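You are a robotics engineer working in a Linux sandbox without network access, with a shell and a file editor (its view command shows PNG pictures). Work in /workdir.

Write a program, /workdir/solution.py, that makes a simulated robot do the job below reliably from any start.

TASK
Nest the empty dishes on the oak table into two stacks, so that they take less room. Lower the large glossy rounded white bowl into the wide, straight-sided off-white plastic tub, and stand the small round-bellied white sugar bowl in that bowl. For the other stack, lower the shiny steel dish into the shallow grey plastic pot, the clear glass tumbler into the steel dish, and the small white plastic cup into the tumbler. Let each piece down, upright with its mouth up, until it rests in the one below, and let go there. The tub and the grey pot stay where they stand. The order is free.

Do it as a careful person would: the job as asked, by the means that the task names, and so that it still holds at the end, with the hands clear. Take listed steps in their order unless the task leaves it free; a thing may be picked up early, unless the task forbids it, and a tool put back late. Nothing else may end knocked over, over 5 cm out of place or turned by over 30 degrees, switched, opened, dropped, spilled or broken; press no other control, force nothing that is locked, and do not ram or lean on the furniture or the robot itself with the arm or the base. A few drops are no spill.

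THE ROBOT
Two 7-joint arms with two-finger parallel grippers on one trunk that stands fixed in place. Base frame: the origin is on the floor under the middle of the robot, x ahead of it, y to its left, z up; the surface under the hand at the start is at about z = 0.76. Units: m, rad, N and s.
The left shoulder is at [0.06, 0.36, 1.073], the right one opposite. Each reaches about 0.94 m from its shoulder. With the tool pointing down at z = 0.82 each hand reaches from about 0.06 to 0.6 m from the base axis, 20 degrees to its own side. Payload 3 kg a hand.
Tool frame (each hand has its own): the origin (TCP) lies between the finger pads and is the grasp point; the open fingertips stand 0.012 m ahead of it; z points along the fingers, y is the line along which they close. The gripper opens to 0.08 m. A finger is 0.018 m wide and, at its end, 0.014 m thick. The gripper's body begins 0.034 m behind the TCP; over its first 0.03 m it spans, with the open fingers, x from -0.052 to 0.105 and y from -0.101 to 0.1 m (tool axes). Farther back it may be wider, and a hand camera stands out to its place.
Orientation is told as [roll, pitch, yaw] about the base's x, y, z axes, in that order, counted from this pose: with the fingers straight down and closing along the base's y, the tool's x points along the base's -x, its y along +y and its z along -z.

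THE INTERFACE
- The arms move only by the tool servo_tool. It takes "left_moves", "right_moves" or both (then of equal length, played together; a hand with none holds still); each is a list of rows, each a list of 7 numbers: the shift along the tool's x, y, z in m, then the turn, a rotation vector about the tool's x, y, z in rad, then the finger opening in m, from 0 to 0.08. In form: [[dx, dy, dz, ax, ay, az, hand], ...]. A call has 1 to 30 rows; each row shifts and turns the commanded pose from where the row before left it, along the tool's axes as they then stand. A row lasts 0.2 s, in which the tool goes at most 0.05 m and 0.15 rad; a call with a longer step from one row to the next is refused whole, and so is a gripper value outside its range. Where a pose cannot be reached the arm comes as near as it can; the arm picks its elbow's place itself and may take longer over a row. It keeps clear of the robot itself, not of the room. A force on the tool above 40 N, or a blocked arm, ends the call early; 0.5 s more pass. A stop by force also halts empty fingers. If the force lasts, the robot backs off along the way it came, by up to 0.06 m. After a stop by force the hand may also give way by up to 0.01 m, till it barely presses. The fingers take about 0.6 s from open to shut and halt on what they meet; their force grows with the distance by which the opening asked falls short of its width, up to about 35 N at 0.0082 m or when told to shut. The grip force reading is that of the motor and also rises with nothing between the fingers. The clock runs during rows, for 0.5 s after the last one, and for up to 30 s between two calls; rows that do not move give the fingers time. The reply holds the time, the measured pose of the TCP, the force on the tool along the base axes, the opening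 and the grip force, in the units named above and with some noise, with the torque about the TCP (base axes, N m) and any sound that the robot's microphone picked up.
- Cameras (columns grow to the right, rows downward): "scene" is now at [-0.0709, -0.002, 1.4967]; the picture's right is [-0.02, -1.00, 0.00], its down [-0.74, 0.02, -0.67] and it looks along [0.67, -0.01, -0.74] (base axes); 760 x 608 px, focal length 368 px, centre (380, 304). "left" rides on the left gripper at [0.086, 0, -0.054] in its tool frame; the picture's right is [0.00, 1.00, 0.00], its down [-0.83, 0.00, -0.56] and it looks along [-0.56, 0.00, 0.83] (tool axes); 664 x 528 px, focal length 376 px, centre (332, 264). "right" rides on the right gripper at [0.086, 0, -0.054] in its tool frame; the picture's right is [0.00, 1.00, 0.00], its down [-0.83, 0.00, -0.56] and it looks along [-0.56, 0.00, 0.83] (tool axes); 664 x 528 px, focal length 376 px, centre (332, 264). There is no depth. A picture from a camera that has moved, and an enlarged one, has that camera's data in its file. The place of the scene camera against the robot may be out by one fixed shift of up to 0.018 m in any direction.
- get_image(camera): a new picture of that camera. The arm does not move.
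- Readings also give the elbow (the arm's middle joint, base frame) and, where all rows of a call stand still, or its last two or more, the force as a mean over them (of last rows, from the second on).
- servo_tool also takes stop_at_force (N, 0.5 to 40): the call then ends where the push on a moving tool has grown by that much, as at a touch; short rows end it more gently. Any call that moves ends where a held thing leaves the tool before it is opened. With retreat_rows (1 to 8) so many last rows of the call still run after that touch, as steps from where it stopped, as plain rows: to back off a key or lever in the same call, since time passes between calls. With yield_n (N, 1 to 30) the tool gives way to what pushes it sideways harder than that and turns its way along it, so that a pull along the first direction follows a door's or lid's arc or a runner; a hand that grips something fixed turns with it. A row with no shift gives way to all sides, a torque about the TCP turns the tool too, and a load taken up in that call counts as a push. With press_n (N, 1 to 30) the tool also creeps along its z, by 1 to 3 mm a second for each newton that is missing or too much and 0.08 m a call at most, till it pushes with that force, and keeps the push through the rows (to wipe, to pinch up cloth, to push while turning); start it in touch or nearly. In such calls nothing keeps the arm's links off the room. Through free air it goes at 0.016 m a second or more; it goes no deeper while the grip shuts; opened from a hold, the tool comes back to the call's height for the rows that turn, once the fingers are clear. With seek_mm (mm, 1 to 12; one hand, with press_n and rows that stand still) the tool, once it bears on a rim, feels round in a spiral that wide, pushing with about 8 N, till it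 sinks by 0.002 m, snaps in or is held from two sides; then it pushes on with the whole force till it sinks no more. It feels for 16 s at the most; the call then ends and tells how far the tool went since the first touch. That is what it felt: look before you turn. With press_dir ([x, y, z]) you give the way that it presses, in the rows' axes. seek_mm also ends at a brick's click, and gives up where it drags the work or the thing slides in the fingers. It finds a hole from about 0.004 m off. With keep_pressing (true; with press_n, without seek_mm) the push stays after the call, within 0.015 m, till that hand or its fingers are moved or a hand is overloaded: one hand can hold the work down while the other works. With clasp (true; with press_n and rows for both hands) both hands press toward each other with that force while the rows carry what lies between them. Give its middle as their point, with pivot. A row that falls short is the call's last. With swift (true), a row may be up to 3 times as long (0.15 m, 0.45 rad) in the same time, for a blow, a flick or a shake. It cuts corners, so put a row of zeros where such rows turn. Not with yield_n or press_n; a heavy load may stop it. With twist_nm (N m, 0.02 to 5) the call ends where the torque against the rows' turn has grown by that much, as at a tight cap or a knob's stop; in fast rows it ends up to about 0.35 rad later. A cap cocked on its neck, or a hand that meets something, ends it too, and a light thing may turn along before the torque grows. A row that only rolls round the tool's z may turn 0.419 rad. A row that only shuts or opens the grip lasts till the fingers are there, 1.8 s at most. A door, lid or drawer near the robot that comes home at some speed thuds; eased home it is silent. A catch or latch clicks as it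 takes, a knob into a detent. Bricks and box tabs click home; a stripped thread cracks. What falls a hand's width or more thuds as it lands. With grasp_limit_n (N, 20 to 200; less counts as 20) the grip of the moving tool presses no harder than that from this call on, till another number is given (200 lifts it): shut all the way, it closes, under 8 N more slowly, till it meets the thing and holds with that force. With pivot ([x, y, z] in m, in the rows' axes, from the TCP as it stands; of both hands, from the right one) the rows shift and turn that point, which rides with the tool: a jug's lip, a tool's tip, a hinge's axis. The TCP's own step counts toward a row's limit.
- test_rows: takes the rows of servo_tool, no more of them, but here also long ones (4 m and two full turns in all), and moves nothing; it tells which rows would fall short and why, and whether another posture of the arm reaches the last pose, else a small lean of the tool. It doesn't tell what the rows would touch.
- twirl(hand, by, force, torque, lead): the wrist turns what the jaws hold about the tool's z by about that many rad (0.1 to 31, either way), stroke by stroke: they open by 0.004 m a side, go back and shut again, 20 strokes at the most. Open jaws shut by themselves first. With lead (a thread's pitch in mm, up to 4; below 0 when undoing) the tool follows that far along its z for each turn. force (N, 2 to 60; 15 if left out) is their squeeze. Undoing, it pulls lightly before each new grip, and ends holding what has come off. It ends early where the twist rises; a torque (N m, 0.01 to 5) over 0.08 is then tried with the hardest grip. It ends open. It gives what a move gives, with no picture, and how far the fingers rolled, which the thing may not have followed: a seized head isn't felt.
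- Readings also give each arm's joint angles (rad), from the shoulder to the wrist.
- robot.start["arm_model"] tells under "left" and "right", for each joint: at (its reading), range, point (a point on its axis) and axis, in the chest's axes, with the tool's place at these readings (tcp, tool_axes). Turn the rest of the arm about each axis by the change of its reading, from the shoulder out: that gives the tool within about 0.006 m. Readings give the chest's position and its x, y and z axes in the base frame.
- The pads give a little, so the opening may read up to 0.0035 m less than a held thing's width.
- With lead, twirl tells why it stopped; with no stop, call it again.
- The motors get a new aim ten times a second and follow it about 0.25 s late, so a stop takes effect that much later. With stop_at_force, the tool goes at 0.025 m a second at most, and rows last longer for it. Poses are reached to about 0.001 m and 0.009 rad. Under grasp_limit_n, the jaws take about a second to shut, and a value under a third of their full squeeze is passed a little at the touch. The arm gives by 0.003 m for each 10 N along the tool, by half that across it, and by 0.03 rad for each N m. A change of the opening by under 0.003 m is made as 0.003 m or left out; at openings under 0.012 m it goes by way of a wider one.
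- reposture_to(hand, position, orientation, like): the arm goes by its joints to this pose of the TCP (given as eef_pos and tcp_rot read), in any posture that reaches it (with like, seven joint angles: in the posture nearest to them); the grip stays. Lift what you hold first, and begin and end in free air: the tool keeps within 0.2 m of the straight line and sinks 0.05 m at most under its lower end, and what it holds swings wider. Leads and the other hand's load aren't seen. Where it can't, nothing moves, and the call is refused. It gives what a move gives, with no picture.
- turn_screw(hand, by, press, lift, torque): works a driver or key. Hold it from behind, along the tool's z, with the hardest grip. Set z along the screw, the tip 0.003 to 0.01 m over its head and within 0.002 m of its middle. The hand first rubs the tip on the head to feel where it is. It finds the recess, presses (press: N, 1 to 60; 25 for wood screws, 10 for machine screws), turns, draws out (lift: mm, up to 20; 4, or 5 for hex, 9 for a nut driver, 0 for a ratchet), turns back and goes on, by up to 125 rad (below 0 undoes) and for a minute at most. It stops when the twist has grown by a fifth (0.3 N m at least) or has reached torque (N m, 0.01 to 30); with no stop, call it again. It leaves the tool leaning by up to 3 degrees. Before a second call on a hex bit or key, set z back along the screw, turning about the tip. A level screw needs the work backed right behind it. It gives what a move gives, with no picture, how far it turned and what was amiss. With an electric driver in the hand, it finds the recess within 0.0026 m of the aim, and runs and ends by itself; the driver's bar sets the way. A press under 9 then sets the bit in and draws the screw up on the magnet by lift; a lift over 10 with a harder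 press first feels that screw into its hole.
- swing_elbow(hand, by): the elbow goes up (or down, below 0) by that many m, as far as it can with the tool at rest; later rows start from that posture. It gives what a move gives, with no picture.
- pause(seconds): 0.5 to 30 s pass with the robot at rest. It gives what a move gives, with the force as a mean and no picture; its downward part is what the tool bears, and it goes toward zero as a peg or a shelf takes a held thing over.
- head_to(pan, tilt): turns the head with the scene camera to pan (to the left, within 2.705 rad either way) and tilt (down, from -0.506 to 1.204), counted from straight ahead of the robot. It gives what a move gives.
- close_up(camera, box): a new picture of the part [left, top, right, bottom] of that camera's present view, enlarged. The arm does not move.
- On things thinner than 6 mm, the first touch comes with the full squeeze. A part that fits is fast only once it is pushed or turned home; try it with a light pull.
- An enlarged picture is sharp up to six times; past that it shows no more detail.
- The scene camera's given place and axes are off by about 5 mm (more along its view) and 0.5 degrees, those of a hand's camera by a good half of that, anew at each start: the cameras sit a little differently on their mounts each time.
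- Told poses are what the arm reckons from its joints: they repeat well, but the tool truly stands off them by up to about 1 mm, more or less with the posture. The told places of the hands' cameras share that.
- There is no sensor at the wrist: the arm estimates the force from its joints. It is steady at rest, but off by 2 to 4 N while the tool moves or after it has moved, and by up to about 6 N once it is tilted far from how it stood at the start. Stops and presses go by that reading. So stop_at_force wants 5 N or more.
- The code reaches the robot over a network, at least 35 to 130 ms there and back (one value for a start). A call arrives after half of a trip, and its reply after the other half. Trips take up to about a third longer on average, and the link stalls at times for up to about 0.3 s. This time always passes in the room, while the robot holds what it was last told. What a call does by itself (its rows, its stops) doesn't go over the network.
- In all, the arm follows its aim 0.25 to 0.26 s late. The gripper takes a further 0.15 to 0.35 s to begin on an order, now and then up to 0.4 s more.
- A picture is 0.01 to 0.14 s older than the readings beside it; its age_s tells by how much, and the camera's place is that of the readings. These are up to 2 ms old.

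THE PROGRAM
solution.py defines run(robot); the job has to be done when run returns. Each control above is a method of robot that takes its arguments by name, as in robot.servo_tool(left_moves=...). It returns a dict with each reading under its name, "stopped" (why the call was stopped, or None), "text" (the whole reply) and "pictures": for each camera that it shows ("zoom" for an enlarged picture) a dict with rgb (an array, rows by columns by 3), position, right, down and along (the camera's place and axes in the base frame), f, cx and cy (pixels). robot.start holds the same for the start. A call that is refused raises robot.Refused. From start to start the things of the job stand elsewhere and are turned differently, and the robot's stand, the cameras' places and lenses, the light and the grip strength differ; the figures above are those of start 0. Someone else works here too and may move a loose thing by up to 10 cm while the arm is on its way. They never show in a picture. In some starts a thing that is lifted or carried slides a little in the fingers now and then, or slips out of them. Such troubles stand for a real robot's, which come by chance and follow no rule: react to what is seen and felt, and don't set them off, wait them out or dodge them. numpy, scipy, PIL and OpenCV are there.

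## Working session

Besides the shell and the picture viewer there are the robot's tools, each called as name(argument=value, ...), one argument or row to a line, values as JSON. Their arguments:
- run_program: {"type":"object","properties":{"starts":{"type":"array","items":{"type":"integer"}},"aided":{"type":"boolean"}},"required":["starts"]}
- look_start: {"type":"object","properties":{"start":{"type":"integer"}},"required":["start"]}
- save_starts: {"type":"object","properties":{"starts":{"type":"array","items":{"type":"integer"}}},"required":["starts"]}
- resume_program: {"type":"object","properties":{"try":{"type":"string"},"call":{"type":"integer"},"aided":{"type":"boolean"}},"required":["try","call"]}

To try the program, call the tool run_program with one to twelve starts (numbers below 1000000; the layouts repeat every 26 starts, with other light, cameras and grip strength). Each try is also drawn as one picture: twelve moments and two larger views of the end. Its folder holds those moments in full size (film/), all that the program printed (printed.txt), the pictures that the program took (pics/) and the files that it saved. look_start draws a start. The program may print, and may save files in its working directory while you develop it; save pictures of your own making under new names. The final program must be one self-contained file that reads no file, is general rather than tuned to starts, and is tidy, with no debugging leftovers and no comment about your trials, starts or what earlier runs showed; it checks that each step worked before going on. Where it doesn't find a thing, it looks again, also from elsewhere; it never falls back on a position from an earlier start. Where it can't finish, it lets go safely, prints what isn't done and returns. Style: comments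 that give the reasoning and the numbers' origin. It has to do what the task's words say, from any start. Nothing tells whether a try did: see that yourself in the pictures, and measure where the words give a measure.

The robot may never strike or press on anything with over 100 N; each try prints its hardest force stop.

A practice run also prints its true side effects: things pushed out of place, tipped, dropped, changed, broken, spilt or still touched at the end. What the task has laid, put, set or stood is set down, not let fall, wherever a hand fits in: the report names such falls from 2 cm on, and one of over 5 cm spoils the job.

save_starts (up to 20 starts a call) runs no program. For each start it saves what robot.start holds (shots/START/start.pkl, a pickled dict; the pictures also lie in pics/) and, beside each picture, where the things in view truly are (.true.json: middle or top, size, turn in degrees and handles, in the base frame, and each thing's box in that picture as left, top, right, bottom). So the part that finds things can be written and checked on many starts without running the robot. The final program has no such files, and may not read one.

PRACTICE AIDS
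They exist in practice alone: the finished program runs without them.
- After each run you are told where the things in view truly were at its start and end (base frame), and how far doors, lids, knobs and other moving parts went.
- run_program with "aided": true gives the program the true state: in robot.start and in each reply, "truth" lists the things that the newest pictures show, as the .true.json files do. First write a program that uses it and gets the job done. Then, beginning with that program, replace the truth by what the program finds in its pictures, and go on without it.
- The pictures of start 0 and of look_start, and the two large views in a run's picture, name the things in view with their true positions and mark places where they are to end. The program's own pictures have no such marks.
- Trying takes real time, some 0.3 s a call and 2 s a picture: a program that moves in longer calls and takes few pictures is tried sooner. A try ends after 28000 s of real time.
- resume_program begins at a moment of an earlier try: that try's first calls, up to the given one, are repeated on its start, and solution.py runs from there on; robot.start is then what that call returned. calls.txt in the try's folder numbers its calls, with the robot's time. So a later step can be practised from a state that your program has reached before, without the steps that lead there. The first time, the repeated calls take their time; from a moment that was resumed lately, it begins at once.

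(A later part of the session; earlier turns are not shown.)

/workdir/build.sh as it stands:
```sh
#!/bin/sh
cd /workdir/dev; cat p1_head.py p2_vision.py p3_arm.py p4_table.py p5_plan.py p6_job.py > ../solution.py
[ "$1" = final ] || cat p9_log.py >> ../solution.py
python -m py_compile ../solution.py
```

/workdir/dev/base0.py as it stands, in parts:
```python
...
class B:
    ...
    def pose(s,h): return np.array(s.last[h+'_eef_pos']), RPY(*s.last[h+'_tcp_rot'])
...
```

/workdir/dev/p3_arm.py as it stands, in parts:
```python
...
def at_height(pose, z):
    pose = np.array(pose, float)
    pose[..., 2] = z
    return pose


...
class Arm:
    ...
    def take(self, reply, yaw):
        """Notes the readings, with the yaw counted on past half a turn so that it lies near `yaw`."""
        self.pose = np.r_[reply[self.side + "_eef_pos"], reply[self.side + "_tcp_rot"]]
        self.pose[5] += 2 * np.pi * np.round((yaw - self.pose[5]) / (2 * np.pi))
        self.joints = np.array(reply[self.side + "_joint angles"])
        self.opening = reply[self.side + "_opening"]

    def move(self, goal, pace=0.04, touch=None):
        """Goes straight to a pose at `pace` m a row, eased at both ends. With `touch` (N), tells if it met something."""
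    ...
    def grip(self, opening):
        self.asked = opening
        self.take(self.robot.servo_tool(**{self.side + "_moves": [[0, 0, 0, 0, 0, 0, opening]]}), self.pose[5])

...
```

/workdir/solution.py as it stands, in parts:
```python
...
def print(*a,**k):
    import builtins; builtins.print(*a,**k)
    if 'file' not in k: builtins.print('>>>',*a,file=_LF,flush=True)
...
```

run_program(
  starts=[218,219,220,221,222,223],
  aided=true,
)

```text
start 218: the program ran to its end; ended at 346 s after 194 calls; force stops 0; side effects: none; picture: runs/017_start218/film.png
truly, at the start (base frame, m): bowl middle [0.544, -0.193, 0.805], turned 177.0 degrees; white tub top [0.479, -0.49, 0.763], turned -90.0 degrees; sugar bowl middle [0.78, -0.088, 0.792], turned -11.0 degrees; desk bowl top [0.544, -0.193, 0.764], turned 177.0 degrees; coin dish middle [0.717, 0.055, 0.778], turned -125.0 degrees; shelf lid top [0.552, 0.002, 0.764], turned 81.0 degrees; tumbler middle [0.415, 0.092, 0.806], turned -13.0 degrees; coin dish top [0.717, 0.055, 0.762], turned -125.0 degrees; plastic cup middle [0.3, -0.074, 0.805], turned 170.0 degrees; cleaner bottle middle [0.711, -0.351, 0.84], turned -80.0 degrees; big carton left flap middle [0.8, -0.576, 1.035], turned to 140.8 degrees (shut 0.0, open 260.0); silver tinsel bag middle [0.694, -0.464, 0.817]; plastic pot middle [0.552, 0.002, 0.78], turned 81.0 degrees; small speaker middle [0.62, -0.558, 0.815], turned -90.0 degrees; plastic tub middle [0.479, -0.49, 0.798], turned -90.0 degrees; screwdriver middle [0.347, -0.365, 0.768], turned -86.0 degrees
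truly, at the end (base frame, m): bowl middle [0.478, -0.489, 0.824], turned -168.0 degrees; white tub top [0.479, -0.489, 0.763], turned -91.0 degrees; sugar bowl middle [0.478, -0.489, 0.815], turned -13.0 degrees; desk bowl top [0.477, -0.489, 0.783], turned -168.0 degrees; coin dish middle [0.551, 0.001, 0.782], turned -91.0 degrees; shelf lid top [0.551, 0.001, 0.764], turned 81.0 degrees; tumbler middle [0.552, 0.0, 0.814], turned -13.0 degrees; coin dish top [0.551, 0.001, 0.766], turned -91.0 degrees; plastic cup middle [0.551, 0.001, 0.825], turned 171.0 degrees; shelf tumbler top [0.552, 0.0, 0.78], turned -13.0 degrees; plastic tub middle [0.479, -0.489, 0.798], turned -91.0 degrees; screwdriver middle [0.347, -0.365, 0.768], turned -86.0 degrees; small speaker middle [0.62, -0.558, 0.815], turned -90.0 degrees; big carton left flap middle [0.8, -0.576, 1.035], turned to 140.8 degrees (shut 0.0, open 260.0); paper sheet middle [0.343, -0.291, 0.76], its own corners [[0.26, -0.443, 0.76], [0.44, -0.435, 0.76], [0.427, -0.139, 0.764], [0.247, -0.146, 0.76]], 100% lying open
truly, parts that move: big carton left flap turns from 0 (shut) to 260 (open) degrees: 140.8 at the start, 140.8 to 140.8 on the way, 140.8 at the end
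Looking again: the bowl isn't where it was.

start 219: the program ran to its end; ended at 365 s after 193 calls; force stops 0; side effects: none; picture: runs/017_start219/film.png
truly, at the start (base frame, m): bowl middle [0.548, -0.205, 0.805], turned -6.0 degrees; white tub top [0.479, -0.44, 0.763], turned -90.0 degrees; sugar bowl middle [0.724, -0.005, 0.792], turned -168.0 degrees; desk bowl top [0.548, -0.205, 0.764], turned -6.0 degrees; coin dish middle [0.796, 0.169, 0.778], turned 117.0 degrees; shelf lid top [0.589, 0.039, 0.764], turned 81.0 degrees; tumbler middle [0.377, 0.185, 0.806], turned 140.0 degrees; coin dish top [0.796, 0.169, 0.762], turned 117.0 degrees; plastic cup middle [0.386, -0.026, 0.805], turned -81.0 degrees; cleaner bottle middle [0.711, -0.301, 0.84], turned -80.0 degrees; silver tinsel bag middle [0.694, -0.414, 0.817]; big carton left flap middle [0.8, -0.526, 1.035], turned to 140.8 degrees (shut 0.0, open 260.0); small speaker middle [0.62, -0.508, 0.815], turned -90.0 degrees; plastic tub middle [0.479, -0.44, 0.798], turned -90.0 degrees; screwdriver middle [0.347, -0.315, 0.768], turned -86.0 degrees; paper sheet middle [0.343, -0.241, 0.76], its own corners [[0.26, -0.393, 0.76], [0.44, -0.385, 0.76], [0.427, -0.089, 0.764], [0.247, -0.096, 0.76]], 100% lying open
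truly, at the end (base frame, m): bowl middle [0.48, -0.443, 0.824], turned -11.0 degrees; white tub top [0.48, -0.442, 0.763], turned -88.0 degrees; sugar bowl middle [0.477, -0.442, 0.815], turned -162.0 degrees; desk bowl top [0.48, -0.443, 0.782], turned -11.0 degrees; coin dish middle [0.588, 0.039, 0.782], turned 118.0 degrees; shelf lid top [0.588, 0.039, 0.764], turned 82.0 degrees; tumbler middle [0.583, 0.041, 0.814], turned 145.0 degrees; coin dish top [0.588, 0.039, 0.766], turned 118.0 degrees; plastic cup middle [0.585, 0.041, 0.825], turned -82.0 degrees; shelf tumbler top [0.583, 0.041, 0.78], turned 145.0 degrees; plastic tub middle [0.48, -0.442, 0.798], turned -88.0 degrees; small speaker middle [0.62, -0.508, 0.815], turned -90.0 degrees; screwdriver middle [0.347, -0.315, 0.768], turned -86.0 degrees; big carton left flap middle [0.8, -0.526, 1.035], turned to 140.8 degrees (shut 0.0, open 260.0)
truly, parts that move: big carton left flap turns from 0 (shut) to 260 (open) degrees: 140.8 at the start, 140.8 to 140.8 on the way, 140.8 at the end
Looking again: the tumbler isn't where it was.

start 220: the program ran to its end; ended at 300 s after 165 calls; force stops 0; side effects: none; picture: runs/017_start220/film.png
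truly, at the start (base frame, m): bowl middle [0.552, -0.207, 0.805], turned 80.0 degrees; white tub top [0.479, -0.49, 0.763], turned -90.0 degrees; sugar bowl middle [0.791, -0.139, 0.792], turned -179.0 degrees; desk bowl top [0.552, -0.207, 0.764], turned 80.0 degrees; coin dish middle [0.651, 0.221, 0.778], turned -154.0 degrees; shelf lid top [0.678, 0.027, 0.764], turned 23.0 degrees; tumbler middle [0.486, 0.073, 0.806], turned -25.0 degrees; coin dish top [0.651, 0.221, 0.762], turned -154.0 degrees; plastic cup middle [0.327, 0.0, 0.805], turned 142.0 degrees; shelf tumbler top [0.486, 0.073, 0.772], turned -25.0 degrees; cleaner bottle middle [0.711, -0.351, 0.84], turned -80.0 degrees; screwdriver middle [0.348, -0.365, 0.768], turned -86.0 degrees; plastic tub middle [0.479, -0.49, 0.798], turned -90.0 degrees; silver tinsel bag middle [0.694, -0.464, 0.817]; paper sheet middle [0.343, -0.291, 0.76], its own corners [[0.26, -0.443, 0.76], [0.44, -0.435, 0.76], [0.427, -0.139, 0.764], [0.247, -0.146, 0.76]], 100% lying open; small speaker middle [0.62, -0.558, 0.815], turned -90.0 degrees
truly, at the end (base frame, m): bowl middle [0.475, -0.487, 0.824], turned 90.0 degrees; white tub top [0.475, -0.486, 0.763], turned -90.0 degrees; sugar bowl middle [0.475, -0.487, 0.815], turned -179.0 degrees; desk bowl top [0.475, -0.487, 0.782], turned 90.0 degrees; coin dish middle [0.677, 0.028, 0.782], turned -139.0 degrees; shelf lid top [0.677, 0.028, 0.764], turned 47.0 degrees; tumbler middle [0.675, 0.031, 0.814], turned -21.0 degrees; coin dish top [0.677, 0.028, 0.766], turned -139.0 degrees; plastic cup middle [0.674, 0.032, 0.825], turned 142.0 degrees; shelf tumbler top [0.675, 0.031, 0.78], turned -21.0 degrees; plastic tub middle [0.475, -0.486, 0.798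], turned -90.0 degrees; screwdriver middle [0.348, -0.365, 0.768], turned -86.0 degrees; small speaker middle [0.62, -0.558, 0.815], turned -90.0 degrees; paper sheet middle [0.343, -0.291, 0.76], its own corners [[0.26, -0.443, 0.76], [0.44, -0.435, 0.76], [0.427, -0.139, 0.764], [0.247, -0.146, 0.76]], 100% lying open; big carton left flap middle [0.8, -0.576, 1.035], turned to 140.8 degrees (shut 0.0, open 260.0)
truly, parts that move: big carton left flap turns from 0 (shut) to 260 (open) degrees: 140.8 at the start, 140.8 to 140.8 on the way, 140.8 at the end

start 221: the program ran to its end; ended at 352 s after 192 calls; force stops 0; side effects: none; picture: runs/017_start221/film.png
truly, at the start (base frame, m): bowl middle [0.55, -0.13, 0.805], turned -90.0 degrees; white tub top [0.479, -0.39, 0.763], turned -90.0 degrees; sugar bowl middle [0.868, 0.07, 0.792], turned -152.0 degrees; desk bowl top [0.55, -0.13, 0.764], turned -90.0 degrees; coin dish middle [0.718, 0.136, 0.778], turned 51.0 degrees; shelf lid top [0.521, 0.262, 0.764], turned 39.0 degrees; tumbler middle [0.322, 0.34, 0.806], turned 154.0 degrees; coin dish top [0.718, 0.136, 0.762], turned 51.0 degrees; plastic cup middle [0.381, 0.071, 0.805], turned -44.0 degrees; cleaner bottle middle [0.711, -0.251, 0.84], turned -80.0 degrees; silver tinsel bag middle [0.694, -0.364, 0.817]; plastic pot middle [0.521, 0.262, 0.78], turned 39.0 degrees; big carton left flap middle [0.8, -0.476, 1.035], turned to 140.8 degrees (shut 0.0, open 260.0); small speaker middle [0.62, -0.458, 0.815], turned -90.0 degrees
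truly, at the end (base frame, m): bowl middle [0.477, -0.386, 0.824], turned -92.0 degrees; white tub top [0.477, -0.386, 0.763], turned -92.0 degrees; sugar bowl middle [0.477, -0.387, 0.815], turned -153.0 degrees; desk bowl top [0.477, -0.386, 0.782], turned -92.0 degrees; coin dish middle [0.523, 0.257, 0.782], turned 53.0 degrees; tumbler middle [0.521, 0.258, 0.814], turned 147.0 degrees; plastic cup middle [0.522, 0.256, 0.825], turned -40.0 degrees; shelf tumbler top [0.521, 0.258, 0.78], turned 147.0 degrees; plastic tub middle [0.477, -0.386, 0.798], turned -92.0 degrees; small speaker middle [0.62, -0.458, 0.815], turned -90.0 degrees; big carton left flap middle [0.8, -0.476, 1.035], turned to 140.8 degrees (shut 0.0, open 260.0); screwdriver middle [0.347, -0.265, 0.768], turned -86.0 degrees
truly, parts that move: big carton left flap turns from 0 (shut) to 260 (open) degrees: 140.8 at the start, 140.8 to 140.8 on the way, 140.8 at the end

start 222: the program ran to its end; ended at 350 s after 186 calls; force stops 0; side effects: none; picture: runs/017_start222/film.png
truly, at the start (base frame, m): bowl middle [0.598, -0.271, 0.805], turned 4.0 degrees; white tub top [0.529, -0.49, 0.763], turned -90.0 degrees; sugar bowl middle [0.842, 0.081, 0.792], turned 38.0 degrees; desk bowl top [0.598, -0.271, 0.764], turned 4.0 degrees; coin dish middle [0.822, 0.246, 0.778], turned -30.0 degrees; shelf lid top [0.645, -0.067, 0.764], turned 174.0 degrees; tumbler middle [0.402, 0.172, 0.806], turned -144.0 degrees; coin dish top [0.822, 0.246, 0.762], turned -30.0 degrees; plastic cup middle [0.516, 0.073, 0.805], turned 16.0 degrees; cleaner bottle middle [0.761, -0.351, 0.84], turned -80.0 degrees; plastic pot middle [0.645, -0.067, 0.78], turned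 174.0 degrees; silver tinsel bag middle [0.744, -0.464, 0.817]; screwdriver middle [0.397, -0.365, 0.768], turned -86.0 degrees; paper sheet middle [0.393, -0.291, 0.76], its own corners [[0.31, -0.443, 0.76], [0.49, -0.435, 0.76], [0.477, -0.139, 0.764], [0.297, -0.146, 0.76]], 100% lying open; plastic tub middle [0.529, -0.49, 0.798], turned -90.0 degrees; big carton left flap middle [0.85, -0.576, 1.035], turned to 140.8 degrees (shut 0.0, open 260.0)
truly, at the end (base frame, m): bowl middle [0.529, -0.49, 0.824], turned 12.0 degrees; white tub top [0.529, -0.49, 0.763], turned -91.0 degrees; sugar bowl middle [0.529, -0.49, 0.815], turned 49.0 degrees; desk bowl top [0.529, -0.49, 0.782], turned 12.0 degrees; coin dish middle [0.646, -0.067, 0.782], turned -27.0 degrees; shelf lid top [0.645, -0.067, 0.764], turned 174.0 degrees; tumbler middle [0.646, -0.069, 0.814], turned -144.0 degrees; coin dish top [0.646, -0.067, 0.766], turned -27.0 degrees; plastic cup middle [0.645, -0.07, 0.825], turned 17.0 degrees; shelf tumbler top [0.646, -0.069, 0.78], turned -144.0 degrees; plastic tub middle [0.529, -0.49, 0.798], turned -91.0 degrees; screwdriver middle [0.397, -0.365, 0.768], turned -86.0 degrees; paper sheet middle [0.393, -0.291, 0.76], its own corners [[0.31, -0.443, 0.76], [0.49, -0.435, 0.76], [0.477, -0.139, 0.764], [0.297, -0.146, 0.76]], 100% lying open
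truly, parts that move: big carton left flap turns from 0 (shut) to 260 (open) degrees: 140.8 at the start, 140.8 to 140.8 on the way, 140.8 at the end

start 223: the program ran to its end; ended at 414 s after 232 calls; force stops 0; side effects: none; picture: runs/017_start223/film.png
truly, at the start (base frame, m): bowl middle [0.493, -0.13, 0.805], turned 6.0 degrees; white tub top [0.429, -0.34, 0.763], turned -90.0 degrees; sugar bowl middle [0.812, -0.002, 0.792], turned -174.0 degrees; desk bowl top [0.493, -0.13, 0.764], turned 6.0 degrees; coin dish middle [0.618, 0.337, 0.778], turned 32.0 degrees; shelf lid top [0.612, 0.137, 0.764], turned 164.0 degrees; tumbler middle [0.443, 0.308, 0.806], turned -82.0 degrees; coin dish top [0.618, 0.337, 0.762], turned 32.0 degrees; plastic cup middle [0.281, 0.122, 0.805], turned 169.0 degrees; cleaner bottle middle [0.661, -0.201, 0.84], turned -80.0 degrees; silver tinsel bag middle [0.644, -0.314, 0.817]; big carton left flap middle [0.75, -0.426, 1.035], turned to 140.8 degrees (shut 0.0, open 260.0); pompom bag middle [0.915, -0.215, 0.81]; glue bottle middle [0.941, -0.101, 0.81], turned -90.0 degrees; plastic pot middle [0.612, 0.137, 0.78], turned 164.0 degrees; small speaker middle [0.57, -0.408, 0.815], turned -90.0 degrees
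truly, at the end (base frame, m): bowl middle [0.43, -0.34, 0.824], turned -12.0 degrees; white tub top [0.43, -0.339, 0.763], turned -89.0 degrees; sugar bowl middle [0.428, -0.339, 0.815], turned -164.0 degrees; desk bowl top [0.431, -0.34, 0.782], turned -12.0 degrees; coin dish middle [0.613, 0.138, 0.782], turned 33.0 degrees; shelf lid top [0.612, 0.137, 0.764], turned 164.0 degrees; tumbler middle [0.613, 0.137, 0.814], turned -82.0 degrees; coin dish top [0.613, 0.138, 0.766], turned 33.0 degrees; plastic cup middle [0.612, 0.137, 0.825], turned 168.0 degrees; shelf tumbler top [0.613, 0.137, 0.78], turned -82.0 degrees; big carton left flap middle [0.75, -0.426, 1.035], turned to 140.8 degrees (shut 0.0, open 260.0); small speaker middle [0.57, -0.408, 0.815], turned -90.0 degrees; plastic tub middle [0.43, -0.339, 0.798], turned -89.0 degrees; silver tinsel bag middle [0.644, -0.314, 0.817]
truly, parts that move: big carton left flap turns from 0 (shut) to 260 (open) degrees: 140.8 at the start, 140.8 to 140.8 on the way, 140.8 at the end
Looking again: the sugar bowl isn't where it was.
```

```bash
cd /workdir && python dev/sumlog.py runs/017*; sed -n '/ROUTE steel/,$p' runs/017_start220/log.txt | cut -c1-200 | grep -v "^\[.*\]     " | head -75
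```

```text
== runs/017_start218

  [26 bowl r p0. h0.860 c0.03: 0.58 0.05NO 
    >>> Looking again: the bowl isn't where it was. S:bowl0.03 
  [56 steel l p0. h0.825 c0.05: 0.56 0.50 H(0.43 dz-0.3 t0.6/0) H(0.43 dz-0.5 t1.2/0) 0.56 T-1.2 s0.43/-2 s0.48/+9 
  [79 tumbler r p0. h0.825 c0.00: 0.49 0.49 H(0.51 dz+1.1 t1.2/1) H(0.50 dz+0.9 t1.0/1) 0.49 T+3.6 T+3.4 s0.50/+2 s0.51/+1 
  [103 cup l p0. h0.885 c0.00: 0.46 0.44 H(0.48 dz-0.2 t0.6/0) H(0.48 dz+0.2 t0.3/0) 0.46 T+1.7 s0.46/+1 s0.44/+2 
  [126 bowl r p0. h0.860 c0.03: 0.58 0.46 H(0.39 dz-0.0 t1.5/2) H(0.45 dz-4.4 t5.3/2) 0.40 T+15.5 T+15.3 T+1.2 s0.47/+2 s0.48/+1 
  [153 sugar r p0. h0.895 c0.19: 0.49 0.41 H(0.44 dz+0.8 t0.5/0) H(0.43 dz+1.0 t0.8/0) 0.50 T+0.0 s0.54/-2 s0.54/-4
== runs/017_start219

  [26 bowl r p0. h0.860 c0.03: 0.58 0.49 H(0.45 dz-0.7 t1.7/1) H(0.45 dz-6.8 t3.7/1) 0.37 T+15.3 T+14.8 T+3.3 T+2.3 s0.51/+3 s0.51/+2 
  [54 sugar r p0. h0.900 c0.24: 0.49 0.48 H(0.37 dz-0.2 t0.7/2) H(0.38 dz-0.4 t1.8/2) 0.52 T-2.8 s0.51/-4 s0.53/-6 
  [76 steel l p0. h0.825 c0.00: 0.57 0.50 H(0.47 dz+0.9 t0.3/0) H(0.47 dz+0.9 t0.6/0) 0.53 T+0.4 s0.45/-1 s0.48/+11 
  [98 tumbler r p0. h0.825 c0.00: 0.53 0.02NO 
    >>> Looking again: the tumbler isn't where it was. S:tumbler0.04 
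  [129 tumbler r p0. h0.825 c0.02: 0.51 0.43 H(0.48 dz-0.1 t1.6/2) H(0.45 dz-2.0 t1.4/2) 0.51 T+1.3 s0.53/+0 s0.53/+1 
  [151 cup l p0. h0.885 c0.00: 0.44 0.41 H(0.50 dz+1.8 t1.0/1) H(0.49 dz+1.8 t1.2/1) 0.50 T+3.8 T+3.8 s0.44/+2 s0.44/+2
== runs/017_start220

  [25 bowl r p0. h0.860 c0.03: 0.59 0.48 H(0.36 dz-0.9 t0.3/1) H(0.43 dz-6.3 t4.2/1) 0.36 T+13.9 T+13.9 T+13.7 T+13.3 T-0.8 s0.49/+2 s0.51/+2 
  [57 sugar r p0. h0.935 c0.79: 0.49 0.45 H(0.43 dz+0.9 t0.7/0) H(0.41 dz+1.0 t1.3/0) 0.53 T-1.4 s0.53/-3 s0.53/-4 
  [79 steel l p0. h0.825 c0.03: 0.52 0.52 H(0.49 dz+0.8 t0.4/0) H(0.47 dz+0.6 t0.1/0) 0.45 T-0.6 s0.46/-0 s0.47/-2 
  [101 tumbler l p0. h0.825 c0.00: 0.51 0.50 H(0.50 dz-0.7 t0.9/1) H(0.50 dz-0.8 t1.0/1) 0.43 T+2.0 s0.49/+1 s0.52/+0 
  [123 cup l p0. h0.885 c0.01: 0.46 0.44 H(0.47 dz+0.8 t0.3/0) H(0.47 dz+1.1 t0.4/0) 0.49 T+2.2 s0.43/+1 s0.44/+2
== runs/017_start221

  [25 bowl r p0. h0.860 c0.02: 0.58 0.53 H(0.37 dz-0.6 t0.9/1) H(0.42 dz-6.8 t3.4/1) 0.39 T+4.7 T+2.6 s0.50/+1 s0.52/+0 
  [62 sugar l p0.55 h0.785 c1.24 VIA: 0.49 0.52 H(0.51 dz+0.2 t0.7/0) H(0.50 dz-1.5 t0.5/0) T+1.0 
  [83 sugar r p0. h0.895 c0.18: 0.50 0.45 H(0.40 dz+0.8 t0.6/1) H(0.41 dz+0.9 t1.0/1) 0.51 T+0.1 s0.52/-1 s0.52/-2 
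  [105 steel l p0. h0.825 c0.00: 0.59 0.53 H(0.46 dz+2.2 t0.4/0) H(0.47 dz+2.1 t0.6/0) 0.45 T+1.7 s0.49/+0 s0.50/-2 
  [127 tumbler r p0. h0.825 c0.19: 0.51 0.48 H(0.48 dz+0.0 t0.7/1) H(0.49 dz+0.9 t1.5/1) 0.54 T+1.7 s0.51/+1 s0.53/+1 
  [149 cup r p0. h0.885 c0.07: 0.47 0.42 H(0.43 dz+1.8 t1.0/1) H(0.42 dz+1.7 t0.8/1) 0.51 T+3.4 T+3.3 s0.44/+1 s0.42/+2
== runs/017_start222

  [25 bowl r p0. h0.860 c0.01: 0.57 0.52 H(0.47 dz-1.9 t0.4/1) H(0.39 dz-10.9 t4.9/1) 0.42 T+14.3 T+13.3 T+8.1 T+8.0 T-1.5 s0.53/+1 s0.55/+0 
  [58 sugar l p0.38 h0.785 c0.88 VIA: 0.52 0.50 H(0.54 dz-1.1 t0.7/0) H(0.53 dz-3.5 t1.3/0) T-0.9 
  [78 sugar r p0. h0.895 c0.05: 0.53 0.47 H(0.45 dz-0.1 t0.5/0) H(0.46 dz-0.3 t0.7/0) 0.52 T-0.2 s0.54/-1 s0.54/-1 
  [100 steel l p0. h0.825 c0.04: 0.56 0.49 H(0.49 dz+0.1 t0.7/1) H(0.50 dz-0.3 t1.1/1) 0.53 T+0.0 s0.48/-1 s0.48/+10 
  [122 tumbler r p0. h0.875 c0.00: 0.48 0.45 H(0.53 dz+0.2 t1.3/1) H(0.55 dz+0.1 t1.6/1) 0.50 T+2.3 s0.51/+1 s0.52/+1 
  [145 cup l p0. h0.885 c0.00: 0.47 0.48 H(0.46 dz-0.1 t0.5/0) H(0.46 dz+0.5 t0.2/0) 0.50 T+1.9 s0.45/+2 s0.45/+2
== runs/017_start223

  [26 bowl l p0. h0.860 c0.00: 0.59 0.53 H(0.47 dz-0.9 t0.4/1) H(0.45 dz-1.2 t0.4/1) 0.39 T+13.9 T+13.9 T+8.3 T+7.8 T-1.7 s0.51/+2 s0.56/+1 
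  [72 sugar r p-0.38 h0.785 c0.76 VIA: 0.50 0.37 H(0.48 dz+0.5 t0.8/0) H(0.48 dz+0.4 t1.0/0) T+0.7 
  [93 sugar r p0. h0.895 c0.91: 0.51 0.07NO 
    >>> Looking again: the sugar bowl isn't where it was. S:sugar0.04 s0.03/-6 s0.07/-48 
  [123 steel l p0. h0.825 c0.02: 0.53 0.48 H(0.51 dz+1.1 t0.4/1) H(0.51 dz+1.5 t1.6/1) 0.48 T+1.0 s0.44/+1 s0.47/+0 
  [146 tumbler r p0. h0.825 c0.04: 0.50 0.49 H(0.50 dz+0.5 t0.9/0) H(0.50 dz+1.0 t0.5/0) 0.50 T+2.6 s0.50/+2 s0.51/+1 
  [168 cup r p0. h0.885 c0.02: 0.45 0.51 H(0.50 dz+1.8 t0.5/1) H(0.49 dz+1.8 t0.4/1) 0.52 T+2.9 s0.44/+2 s0.44/+2 
  [191 sugar r p0. h0.895 c1.10: 0.52 0.42 H(0.45 dz+0.6 t0.2/1) H(0.44 dz+0.7 t0.8/1) 0.49 T-0.5 s0.53/-2 s0.54/-2
[79 144s] ROUTE steel dish left [ 0.   0.  -0.8] -0.8 lift 0.825 cost 0.03 None 1.1s [ 0.017 -0.51  -0.197  2.274 -0.129  1.613 -0.134]
[80 146s]   grip 0.044 -> 0.0441 0.0 F [1.5, 2.0, -1.2]
[82 151s]   move l [ 0.651  0.221  0.97   0.     0.    -0.8  ] off [-0.6 -0.1 -0.7] F [0.1, 1.4, 0.8] op 0.0441 
[83 151s]   confirm steel dish 1 sup 0.52 shown 1.00 d [0.3 0.1 0.2 0.  0. ] err [ 0.2  0.2 -0. ] tilt 0.0/0 
[84 158s]   move l [ 0.651  0.221  0.818  0.     0.    -0.8  ] off [-0.3  0.5  0.9] F [1.6, 0.6, 0.6] op 0.0441 
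[85 158s]   confirm steel dish 1 sup 0.52 shown 0.73 d [-0.2 -0.4 -0.5  0.   0. ] err [-0.  -0.2 -0.7] tilt 0.0/0 
[86 160s]   move l [ 0.651  0.221  0.792  0.     0.    -0.8  ] off [-0.2  0.1 -0.8] F [1.5, 1.3, 0.6] op 0.0441 
[87 165s]   grip 0.078 -> 0.066 0.0 F [1.6, 1.4, -0.2]
[88 167s]   move l [ 0.651  0.221  0.858  0.     0.    -0.8  ] off [ 0.3 -0.  -0.2] F [1.9, -0.6, -2.8] op 0.066 
[89 170s]   move l [ 0.678  0.027  0.858  0.     0.    -0.8  ] off [-0.1  0.2  0.2] F [0.9, 0.1, -0.6] op 0.066 
[90 170s]   held steel dish sup 0.49 d [-0.4  0.1  0.8 -4.7  4.3] err [ 0.2 -0.4 -1.2] tilt 0.4/0
[90 170s]   held steel dish sup 0.47 d [-0.4 -0.1  0.6 -2.2  1.1] err [ 0.3 -0.5 -1.5] tilt 0.1/0
[91 170s]   confirm grey pot 1 sup 0.45 shown 0.48 d [ 0.2 -0.3  0.   0.   0. ] err [0.  0.1 0. ] tilt 0.0/0 
[92 171s]   move l [ 0.678  0.027  0.858 -0.002  0.    -0.797] off [ 0.1 -0.   0. ] F [0.7, 0.0, 0.0] op 0.0663 
[93 174s]   move l [ 0.678  0.027  0.802 -0.002  0.    -0.797] off [ 0.1 -0.   0.6] F [1.3, 0.8, -0.6] op 0.0663 
[94 176s]   move l [ 0.678  0.027  0.776 -0.002  0.    -0.797] off [ 0.8 -0.4 19.4] F [1.3, 0.8, 0.0] op 0.0663 TOUCH
[95 177s]   move l [ 0.679  0.027  0.797  0.    -0.006 -0.798] off [-1.3  1.  -1. ] F [1.7, 0.5, -1.1] op 0.0663 
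[96 179s]   grip 0.044 -> 0.0441 0.0 F [1.5, 0.5, -0.5]
[97 182s]   move l [ 0.678  0.027  0.97   0.    -0.006 -0.798] off [ 0.5 -0.5 -0.2] F [1.4, 1.4, -1.8] op 0.0441 
[98 182s]   seat steel dish sup 0.46 d [-1.7  1.3 -0.4 -4.4 -4.5] err [ 0.4  0.3 -0.7] tilt 0.4/0
[98 182s]   seat steel dish sup 0.47 d [ -2.2   1.4  -1.5 -12.3 -31.5] err [ 0.3  0.3 -1.7] tilt 1.9/0
[101 187s] ROUTE tumbler left [0. 0. 0.] 0.0 lift 0.825 cost 0.00 None 1.1s [ 0.122 -0.517 -0.279  2.267 -0.162  1.627 -0.091]
[102 189s]   grip 0.02 -> 0.0201 0.0 F [1.7, 1.3, -1.4]
[104 194s]   move l [0.486 0.073 0.97  0.    0.    0.   ] off [ 0.8  0.6 -0.7] F [-0.1, 2.1, 0.5] op 0.0201 
[105 194s]   confirm tumbler 1 sup 0.51 shown 1.00 d [-0.1 -0.5  0.1  0.   0. ] err [-0.4 -0.   0.1] tilt 0.0/0 
[106 198s]   move l [0.486 0.073 0.874 0.    0.    0.   ] off [0.4 0.4 0.6] F [0.1, 1.0, 1.2] op 0.0201 
[107 198s]   confirm tumbler 1 sup 0.50 shown 0.69 d [ 0.2  0.2 -0.3  0.   0. ] err [-0.2  0.2 -0.3] tilt 0.0/0 
[108 200s]   move l [0.486 0.073 0.849 0.    0.    0.   ] off [-0.1 -0.1  0.6] F [1.1, 1.4, 1.6] op 0.0201 
[109 206s]   grip 0.053 -> 0.045 0.0 F [0.6, 1.6, 1.2]
[110 208s]   move l [0.486 0.073 0.914 0.    0.    0.   ] off [ 0.1 -0.8 -0.9] F [0.5, 0.6, -3.3] op 0.0453 
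[111 210s]   move l [0.676 0.028 0.914 0.    0.    0.   ] off [-0.   0.7 -0.9] F [0.9, 1.5, -2.5] op 0.0453 
[112 210s]   held tumbler sup 0.50 d [-0.3 -0.5 -0.7 14.6 -7.4] err [0.4 0.3 0.4] tilt 0.9/1
[112 210s]   held tumbler sup 0.50 d [-0.1 -0.2 -0.8 15.4 -6.4] err [0.5 0.6 0.3] tilt 1.0/1
[113 210s]   confirm steel dish 1 sup 0.43 shown 0.61 d [ 0.2 -0.2  0.   0.   0. ] err [ 0.5  0.2 -0.3] tilt 0.0/0 
[114 212s]   move l [ 0.677  0.029  0.913  0.002  0.002 -0.002] off [-0.6 -0.5  0.2] F [0.6, 2.0, -2.8] op 0.0453 
[115 214s]   move l [ 0.677  0.029  0.862  0.002  0.002 -0.002] off [ 0.2 -0.2 -0.4] F [0.8, 0.9, -3.4] op 0.0453 
[116 216s]   move l [ 0.677  0.029  0.836  0.002  0.002 -0.002] off [ 1.1  0.1 22. ] F [0.7, 0.9, 0.1] op 0.0453 TOUCH
[117 218s]   move l [ 0.678  0.029  0.859 -0.002  0.     0.   ] off [-0.9  0.1 -1.5] F [0.7, 0.8, -2.7] op 0.0453 
[118 219s]   grip 0.02 -> 0.0204 0.0 F [0.6, 1.1, -0.8]
[119 221s]   move l [ 0.677  0.029  0.97   0.     0.    -0.002] off [ 0.  -0.1  0. ] F [-0.1, 0.6, -1.6] op 0.0204 
[120 221s]   seat tumbler sup 0.49 d [-1.6  2.8  1.   1.6 -4.1] err [ 0.   0.1 -1. ] tilt 0.3/0
[120 221s]   seat tumbler sup 0.52 d [ -1.2   2.7   0.    6.1 -28.4] err [ 1.6  0.1 -2. ] tilt 1.7/0
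[123 227s] ROUTE cup left [0. 0. 0.] 0.0 lift 0.885 cost 0.01 None 1.1s [-0.012 -0.497 -0.171  2.262 -0.119  1.621 -0.148]
[124 229s]   grip 0.013 -> 0.0132 0.1 F [1.4, 1.0, -1.6]
[126 234s]   move l [0.327 0.    0.97  0.    0.    0.   ] off [-0.4 -0.6  0.5] F [1.0, 1.7, 0.6] op 0.0132 
[127 234s]   confirm cup 1 sup 0.46 shown 1.00 d [ 1.3 -0.5 -0.3  0.   0. ] err [ 0.9 -0.1 -0.3] tilt 0.0/0 
[128 238s]   move l [ 0.328 -0.     0.872  0.     0.     0.   ] off [ 1.  -0.4  0.5] F [0.9, 0.8, 0.5] op 0.0132 
[129 238s]   confirm cup 1 sup 0.44 shown 0.67 d [-0.6  0.3  0.2  0.   0. ] err [0.3 0.1 0.2] tilt 0.0/0 
[130 240s]   move l [0.327 0.    0.847 0.    0.    0.   ] off [-0.4  0.5 -0.6] F [0.9, 1.0, 0.9] op 0.0132 
[131 246s]   grip 0.038 -> 0.0309 0.1 F [0.9, 1.0, 0.7]
[132 249s]   move l [0.327 0.    0.972 0.    0.    0.   ] off [-0.1 -0.6  1. ] F [1.5, 1.5, -0.6] op 0.0309 
[133 252s]   move l [0.675 0.031 0.972 0.    0.    0.   ] off [-0.2  0.1 -1.6] F [-0.6, 0.3, -0.3] op 0.0309 
[134 252s]   held cup sup 0.47 d [ 0.5 -0.5  0.8  4.7  1.1] err [ 0.1 -0.2  0.2] tilt 0.3/0
[134 252s]   held cup sup 0.47 d [ 0.2 -0.8  1.1  6.2  0.8] err [-0.2 -0.4  0.5] tilt 0.4/0
[135 252s]   confirm tumbler 1 sup 0.49 shown 0.65 d [0. 0. 0. 0. 0.] err [-0.2  0.  -2. ] tilt 0.0/0 
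[136 254s]   move l [ 0.674  0.032  0.97   0.004  0.001 -0.002] off [ 0.8 -0.4  0.1] F [0.0, -0.1, -0.5] op 0.0309 
[137 258s]   move l [ 0.674  0.032  0.87   0.004  0.001 -0.002] off [-0.6  0.2  0.2] F [1.0, 0.0, 0.2] op 0.0309 
[138 260s]   move l [ 0.674  0.032  0.844  0.004  0.001 -0.002] off [-0.3 -0.  22.2] F [0.4, 0.3, 0.4] op 0.0309 TOUCH
[139 261s]   move l [0.674 0.032 0.868 0.004 0.    0.   ] off [ 0.1  0.1 -0.8] F [0.3, 0.2, -0.4] op 0.0309 
[140 263s]   grip 0.013 -> 0.0129 0.3 F [0.4, 0.2, -0.3]
[141 265s]   move l [ 0.674  0.032  0.97   0.004  0.    -0.002] off [0.3 0.3 0.2] F [1.0, 0.6, -1.3] op 0.0129 
[142 265s]   seat cup sup 0.43 d [-0.2  0.5  1.4 -0.6 -6.3] err [ 0.9 -0.5 -0.6] tilt 0.4/0
[142 265s]   seat cup sup 0.44 d [-0.4  0.5  1.7  6.8 -6.7] err [ 0.7 -0.2 -0.3] tilt 0.5/0
[165 300s]   confirm sugar bowl 9 sup 0.57 shown 0.00 d [ -0.6   0.8  -3.3  -1.3 -16.6] err [-0.1  0.6 -1.4] tilt 1.0/1 (old) 
[165 300s]   confirm cup 9 sup 0.43 shown 0.00 d [-1.1  0.1  3.1  2.3 -1.9] err [-0.4 -0.3  1.1] tilt 0.2/0 (old) 
[165 300s] survey {'scene': [3, 5, -4, -2, 2, 1], 'left': [1, -3, -1, -2, 1, 2], 'right': [-3, 1, 2, 2, 1, -4]} nested ['bowl', 'cup', 'tumbler', 'steel dish', 'sugar bowl'] missing []
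```

```bash
cd /workdir && cat > dev/probe2.py <<'EOF'


def run(robot):
    arm=Arm.__new__(Arm); arm.robot=robot; arm.side=SIDE_; arm.asked=ASKED; arm.take(robot.start,0.0)
    def tell(tag):
        r=robot.get_image(camera=arm.side); T={x['name']:x for x in r['truth']}
        out=[]
        for n in ('shelf lid','coin dish','tumbler','plastic cup'):
            for x in r['truth']:
                if x['name']==n and (n=='shelf lid' or 'centre' in x): out.append('%s %s t%s'%(n[:5],x.get('centre',x.get('top')),x.get('turn',x.get('turned',x.get('yaw')))))
        print(tag,np.round(arm.pose[2],4),out)
        return r
    r=tell('start'); print([x for x in r['truth'] if x['name']=='shelf lid'])
    STEPS
EOF
cat > mkprobe.sh <<'EOF'
#!/bin/sh
# mkprobe.sh side asked stepsfile
cd /workdir/dev; cat p1_head.py p2_vision.py p3_arm.py > ../solution.py
python - "$1" "$2" "$3" <<'PY'
import sys
s=open('/workdir/dev/probe2.py').read().replace('SIDE_',repr(sys.argv[1])).replace('ASKED',sys.argv[2])
s=s.replace('    STEPS\n',''.join('    '+l for l in open(sys.argv[3])))
open('/workdir/solution.py','a').write(s)
PY
EOF
chmod +x mkprobe.sh
cat > /tmp/st.py <<'EOF'
arm.move(at_height(arm.pose,0.776),0.002,6); tell('touch')
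robot.pause(seconds=1); tell('wait')
arm.move(at_height(arm.pose,arm.pose[2]+.0016),0.002); tell('back')
arm.grip(0.044); tell('open')
robot.pause(seconds=1); tell('wait')
arm.move(at_height(arm.pose,.97),0.02); tell('up')
robot.pause(seconds=10); tell('wait')
EOF
./mkprobe.sh left 0.078 /tmp/st.py; sed -n 92,97p runs/017_start220/calls.txt
```

```text
92 171.0 s servo_tool
93 173.9 s servo_tool
94 176.1 s servo_tool
95 177.3 s servo_tool
96 178.9 s servo_tool
97 181.7 s servo_tool
```

resume_program(
  try="017_start220",
  call=93,
  aided=true,
)

```text
start 220: the program ran to its end; ended at 196 s after 15 calls; force stops 0; side effects: none; picture: runs/018_start220/film.png
truly, at the start (base frame, m): bowl middle [0.552, -0.207, 0.805], turned 80.0 degrees; white tub top [0.479, -0.49, 0.763], turned -90.0 degrees; sugar bowl middle [0.791, -0.139, 0.792], turned -179.0 degrees; desk bowl top [0.552, -0.207, 0.764], turned 80.0 degrees; coin dish middle [0.651, 0.221, 0.778], turned -154.0 degrees; shelf lid top [0.678, 0.027, 0.764], turned 23.0 degrees; tumbler middle [0.486, 0.073, 0.806], turned -25.0 degrees; coin dish top [0.651, 0.221, 0.762], turned -154.0 degrees; plastic cup middle [0.327, 0.0, 0.805], turned 142.0 degrees; shelf tumbler top [0.486, 0.073, 0.772], turned -25.0 degrees; cleaner bottle middle [0.711, -0.351, 0.84], turned -80.0 degrees; screwdriver middle [0.348, -0.365, 0.768], turned -86.0 degrees; plastic tub middle [0.479, -0.49, 0.798], turned -90.0 degrees; silver tinsel bag middle [0.694, -0.464, 0.817]; paper sheet middle [0.343, -0.291, 0.76], its own corners [[0.26, -0.443, 0.76], [0.44, -0.435, 0.76], [0.427, -0.139, 0.764], [0.247, -0.146, 0.76]], 100% lying open; small speaker middle [0.62, -0.558, 0.815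], turned -90.0 degrees
truly, at the end (base frame, m): bowl middle [0.475, -0.487, 0.824], turned 90.0 degrees; white tub top [0.475, -0.486, 0.763], turned -90.0 degrees; sugar bowl middle [0.475, -0.487, 0.815], turned -179.0 degrees; desk bowl top [0.475, -0.487, 0.782], turned 90.0 degrees; coin dish middle [0.676, 0.03, 0.782], turned -136.0 degrees; shelf lid top [0.675, 0.029, 0.764], turned 49.0 degrees; tumbler middle [0.486, 0.073, 0.806], turned -25.0 degrees; coin dish top [0.676, 0.03, 0.766], turned -136.0 degrees; plastic cup middle [0.327, 0.0, 0.805], turned 142.0 degrees; plastic pot middle [0.675, 0.029, 0.78], turned 49.0 degrees; paper note middle [0.97, 0.135, 0.76], its own corners [[0.889, 0.177, 0.76], [0.904, 0.073, 0.76], [1.051, 0.093, 0.76], [1.036, 0.197, 0.76]], 100% lying open; plastic tub middle [0.475, -0.486, 0.798], turned -90.0 degrees; cleaner bottle middle [0.711, -0.351, 0.84], turned -80.0 degrees; screwdriver middle [0.348, -0.365, 0.768], turned -86.0 degrees; small speaker middle [0.62, -0.558, 0.815], turned -90.0 degrees; packing chip bag middle [1.075, -0.055, 0.81]
truly, parts that move: big carton left flap turns from 0 (shut) to 260 (open) degrees: 140.8 at the start, 140.8 to 140.8 on the way, 140.8 at the end
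start 0.8023 ['shelf [0.678, 0.027, 0.764] t23.0', 'coin  [0.678, 0.027, 0.789] t-154.0', 'tumbl [0.486, 0.073, 0.806] t-25.0', 'plast [0.327, 0.0, 0.805] t142.0']
[{'name': 'shelf lid', 'top': [0.678, 0.027, 0.764], 'size': [0.079, 0.079], 'yaw': 23.0}]
touch 0.7948 ['shelf [0.679, 0.027, 0.764] t23.0', 'coin  [0.679, 0.027, 0.782] t-154.0', 'tumbl [0.486, 0.073, 0.806] t-25.0', 'plast [0.327, 0.0, 0.805] t142.0']
wait 0.7948 ['shelf [0.679, 0.027, 0.764] t23.0', 'coin  [0.678, 0.028, 0.782] t-153.0', 'tumbl [0.486, 0.073, 0.806] t-25.0', 'plast [0.327, 0.0, 0.805] t142.0']
back 0.7963 ['shelf [0.679, 0.027, 0.764] t23.0', 'coin  [0.678, 0.028, 0.783] t-153.0', 'tumbl [0.486, 0.073, 0.806] t-25.0', 'plast [0.327, 0.0, 0.805] t142.0']
open 0.7967 ['shelf [0.675, 0.029, 0.764] t49.0', 'coin  [0.676, 0.03, 0.782] t-136.0', 'tumbl [0.486, 0.073, 0.806] t-25.0', 'plast [0.327, 0.0, 0.805] t142.0']
wait 0.7967 ['shelf [0.675, 0.029, 0.764] t49.0', 'coin  [0.676, 0.03, 0.782] t-136.0', 'tumbl [0.486, 0.073, 0.806] t-25.0', 'plast [0.327, 0.0, 0.805] t142.0']
up 0.9698 ['shelf [0.675, 0.029, 0.764] t49.0', 'coin  [0.676, 0.03, 0.782] t-136.0', 'tumbl [0.486, 0.073, 0.806] t-25.0', 'plast [0.327, 0.0, 0.805] t142.0']
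wait 0.9698 ['shelf [0.675, 0.029, 0.764] t49.0', 'coin  [0.676, 0.03, 0.782] t-136.0', 'tumbl [0.486, 0.073, 0.806] t-25.0', 'plast [0.327, 0.0, 0.805] t142.0']
```

```bash
cd /workdir
cat > /tmp/st.py <<'EOF'
arm.move(at_height(arm.pose,0.776),0.002,6); tell('touch')
arm.move(at_height(arm.pose,arm.pose[2]+.0016),0.002); tell('back')
for o in (.072,.069,.066,.063,.060,.057,.05,.044):
    arm.grip(o); tell('ask %.3f got %.4f'%(o,arm.opening))
EOF
./mkprobe.sh left 0.078 /tmp/st.py
```

```text
(no output)
```

resume_program(
  try="017_start220",
  call=93,
  aided=true,
)

```text
start 220: the program ran to its end; ended at 192 s after 21 calls; force stops 0; side effects: none; picture: runs/019_start220/film.png
truly, at the start (base frame, m): bowl middle [0.552, -0.207, 0.805], turned 80.0 degrees; white tub top [0.479, -0.49, 0.763], turned -90.0 degrees; sugar bowl middle [0.791, -0.139, 0.792], turned -179.0 degrees; desk bowl top [0.552, -0.207, 0.764], turned 80.0 degrees; coin dish middle [0.651, 0.221, 0.778], turned -154.0 degrees; shelf lid top [0.678, 0.027, 0.764], turned 23.0 degrees; tumbler middle [0.486, 0.073, 0.806], turned -25.0 degrees; coin dish top [0.651, 0.221, 0.762], turned -154.0 degrees; plastic cup middle [0.327, 0.0, 0.805], turned 142.0 degrees; shelf tumbler top [0.486, 0.073, 0.772], turned -25.0 degrees; cleaner bottle middle [0.711, -0.351, 0.84], turned -80.0 degrees; screwdriver middle [0.348, -0.365, 0.768], turned -86.0 degrees; plastic tub middle [0.479, -0.49, 0.798], turned -90.0 degrees; silver tinsel bag middle [0.694, -0.464, 0.817]; paper sheet middle [0.343, -0.291, 0.76], its own corners [[0.26, -0.443, 0.76], [0.44, -0.435, 0.76], [0.427, -0.139, 0.764], [0.247, -0.146, 0.76]], 100% lying open; small speaker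 middle [0.62, -0.558, 0.815], turned -90.0 degrees
truly, at the end (base frame, m): bowl middle [0.475, -0.487, 0.824], turned 90.0 degrees; white tub top [0.475, -0.486, 0.763], turned -90.0 degrees; sugar bowl middle [0.475, -0.487, 0.815], turned -179.0 degrees; desk bowl top [0.475, -0.487, 0.782], turned 90.0 degrees; coin dish middle [0.68, 0.026, 0.782], turned -145.0 degrees; shelf lid top [0.681, 0.027, 0.764], turned 35.0 degrees; tumbler middle [0.486, 0.073, 0.806], turned -25.0 degrees; coin dish top [0.68, 0.026, 0.766], turned -145.0 degrees; plastic cup middle [0.327, 0.0, 0.805], turned 142.0 degrees; plastic pot middle [0.681, 0.027, 0.78], turned 35.0 degrees; paper note middle [0.97, 0.135, 0.76], its own corners [[0.889, 0.177, 0.76], [0.904, 0.073, 0.76], [1.051, 0.093, 0.76], [1.036, 0.197, 0.76]], 100% lying open; cleaner bottle middle [0.711, -0.351, 0.84], turned -80.0 degrees; plastic tub middle [0.475, -0.486, 0.798], turned -90.0 degrees; packing chip bag middle [1.075, -0.055, 0.81]; screwdriver middle [0.348, -0.365, 0.768], turned -86.0 degrees; glue bottle middle [0.991, -0.251, 0.81], turned -90.0 degrees
start 0.8023 ['shelf [0.678, 0.027, 0.764] t23.0', 'coin  [0.678, 0.027, 0.789] t-154.0', 'tumbl [0.486, 0.073, 0.806] t-25.0', 'plast [0.327, 0.0, 0.805] t142.0']
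[{'name': 'shelf lid', 'top': [0.678, 0.027, 0.764], 'size': [0.079, 0.079], 'yaw': 23.0}]
touch 0.7948 ['shelf [0.679, 0.027, 0.764] t23.0', 'coin  [0.679, 0.027, 0.782] t-154.0', 'tumbl [0.486, 0.073, 0.806] t-25.0', 'plast [0.327, 0.0, 0.805] t142.0']
back 0.7957 ['shelf [0.678, 0.027, 0.764] t23.0', 'coin  [0.678, 0.028, 0.783] t-153.0', 'tumbl [0.486, 0.073, 0.806] t-25.0', 'plast [0.327, 0.0, 0.805] t142.0']
ask 0.072 got 0.0657 0.7965 ['shelf [0.678, 0.027, 0.764] t23.0', 'coin  [0.677, 0.027, 0.783] t-153.0', 'tumbl [0.486, 0.073, 0.806] t-25.0', 'plast [0.327, 0.0, 0.805] t142.0']
ask 0.069 got 0.0645 0.7962 ['shelf [0.678, 0.027, 0.764] t23.0', 'coin  [0.678, 0.027, 0.783] t-153.0', 'tumbl [0.486, 0.073, 0.806] t-25.0', 'plast [0.327, 0.0, 0.805] t142.0']
ask 0.066 got 0.0645 0.7963 ['shelf [0.678, 0.027, 0.764] t23.0', 'coin  [0.678, 0.027, 0.783] t-153.0', 'tumbl [0.486, 0.073, 0.806] t-25.0', 'plast [0.327, 0.0, 0.805] t142.0']
ask 0.063 got 0.0615 0.7964 ['shelf [0.681, 0.027, 0.764] t35.0', 'coin  [0.68, 0.026, 0.782] t-145.0', 'tumbl [0.486, 0.073, 0.806] t-25.0', 'plast [0.327, 0.0, 0.805] t142.0']
ask 0.060 got 0.0594 0.7965 ['shelf [0.681, 0.027, 0.764] t35.0', 'coin  [0.68, 0.026, 0.782] t-145.0', 'tumbl [0.486, 0.073, 0.806] t-25.0', 'plast [0.327, 0.0, 0.805] t142.0']
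ask 0.057 got 0.0564 0.7965 ['shelf [0.681, 0.027, 0.764] t35.0', 'coin  [0.68, 0.026, 0.782] t-145.0', 'tumbl [0.486, 0.073, 0.806] t-25.0', 'plast [0.327, 0.0, 0.805] t142.0']
ask 0.050 got 0.0495 0.7965 ['shelf [0.681, 0.027, 0.764] t35.0', 'coin  [0.68, 0.026, 0.782] t-145.0', 'tumbl [0.486, 0.073, 0.806] t-25.0', 'plast [0.327, 0.0, 0.805] t142.0']
ask 0.044 got 0.0435 0.7965 ['shelf [0.681, 0.027, 0.764] t35.0', 'coin  [0.68, 0.026, 0.782] t-145.0', 'tumbl [0.486, 0.073, 0.806] t-25.0', 'plast [0.327, 0.0, 0.805] t142.0']
```

```bash
cd /workdir && cat > /tmp/st.py <<'EOF'
rng=np.random.default_rng(1); F=open('out.txt','w')
def st():
    r=robot.get_image(camera=arm.side)['truth']
    p=[x for x in r if x['name']=='shelf lid'][0]; d=[x for x in r if x['name']=='coin dish' and 'centre' in x][0]
    return np.array(p['top']),p['yaw'],np.array(d['centre']),d['yaw']
w=lambda a,m=360:(a+m/2)%m-m/2
for i in range(30):
    b=(0,.0008,.0016,.003,.005)[i%5]
    arm.move(at_height(arm.pose,0.776),0.002,6); z0=arm.pose[2]
    if b: arm.move(at_height(arm.pose,arm.pose[2]+b),0.002)
    p0,py0,d0,dy0=st(); op=arm.opening; z1=arm.pose[2]
    arm.grip(0.044)
    p1,py1,d1,dy1=st()
    print('b%.1f real%.1f op %.4f dish-pot %5.1f tool-dish %5.1f off %s | pot %+4.0f dish %+4.0f shift %.0f'%(b*1e3,(z1-z0)*1e3,op,w(dy0-py0,360/14),w(np.degrees(arm.pose[5])-dy0,360/14),np.round((d0-p0)[:2]*1e3),w(py1-py0),w(dy1-dy0),1e3*np.linalg.norm(p1-p0)),file=F,flush=True)
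    yaw=-.8+rng.uniform(-.22,.22)
    arm.move(np.r_[d1[:2],.7963,0,0,yaw],.01); arm.grip(.078)
    arm.move(at_height(arm.pose,.803),.01)
    arm.move(np.r_[p1[:2],.803,0,0,yaw+rng.uniform(-.22,.22)],.01)
EOF
./mkprobe.sh left 0.078 /tmp/st.py; sed -i "s/^    r=tell('start').*$//" solution.py
```

```text
(no output)
```

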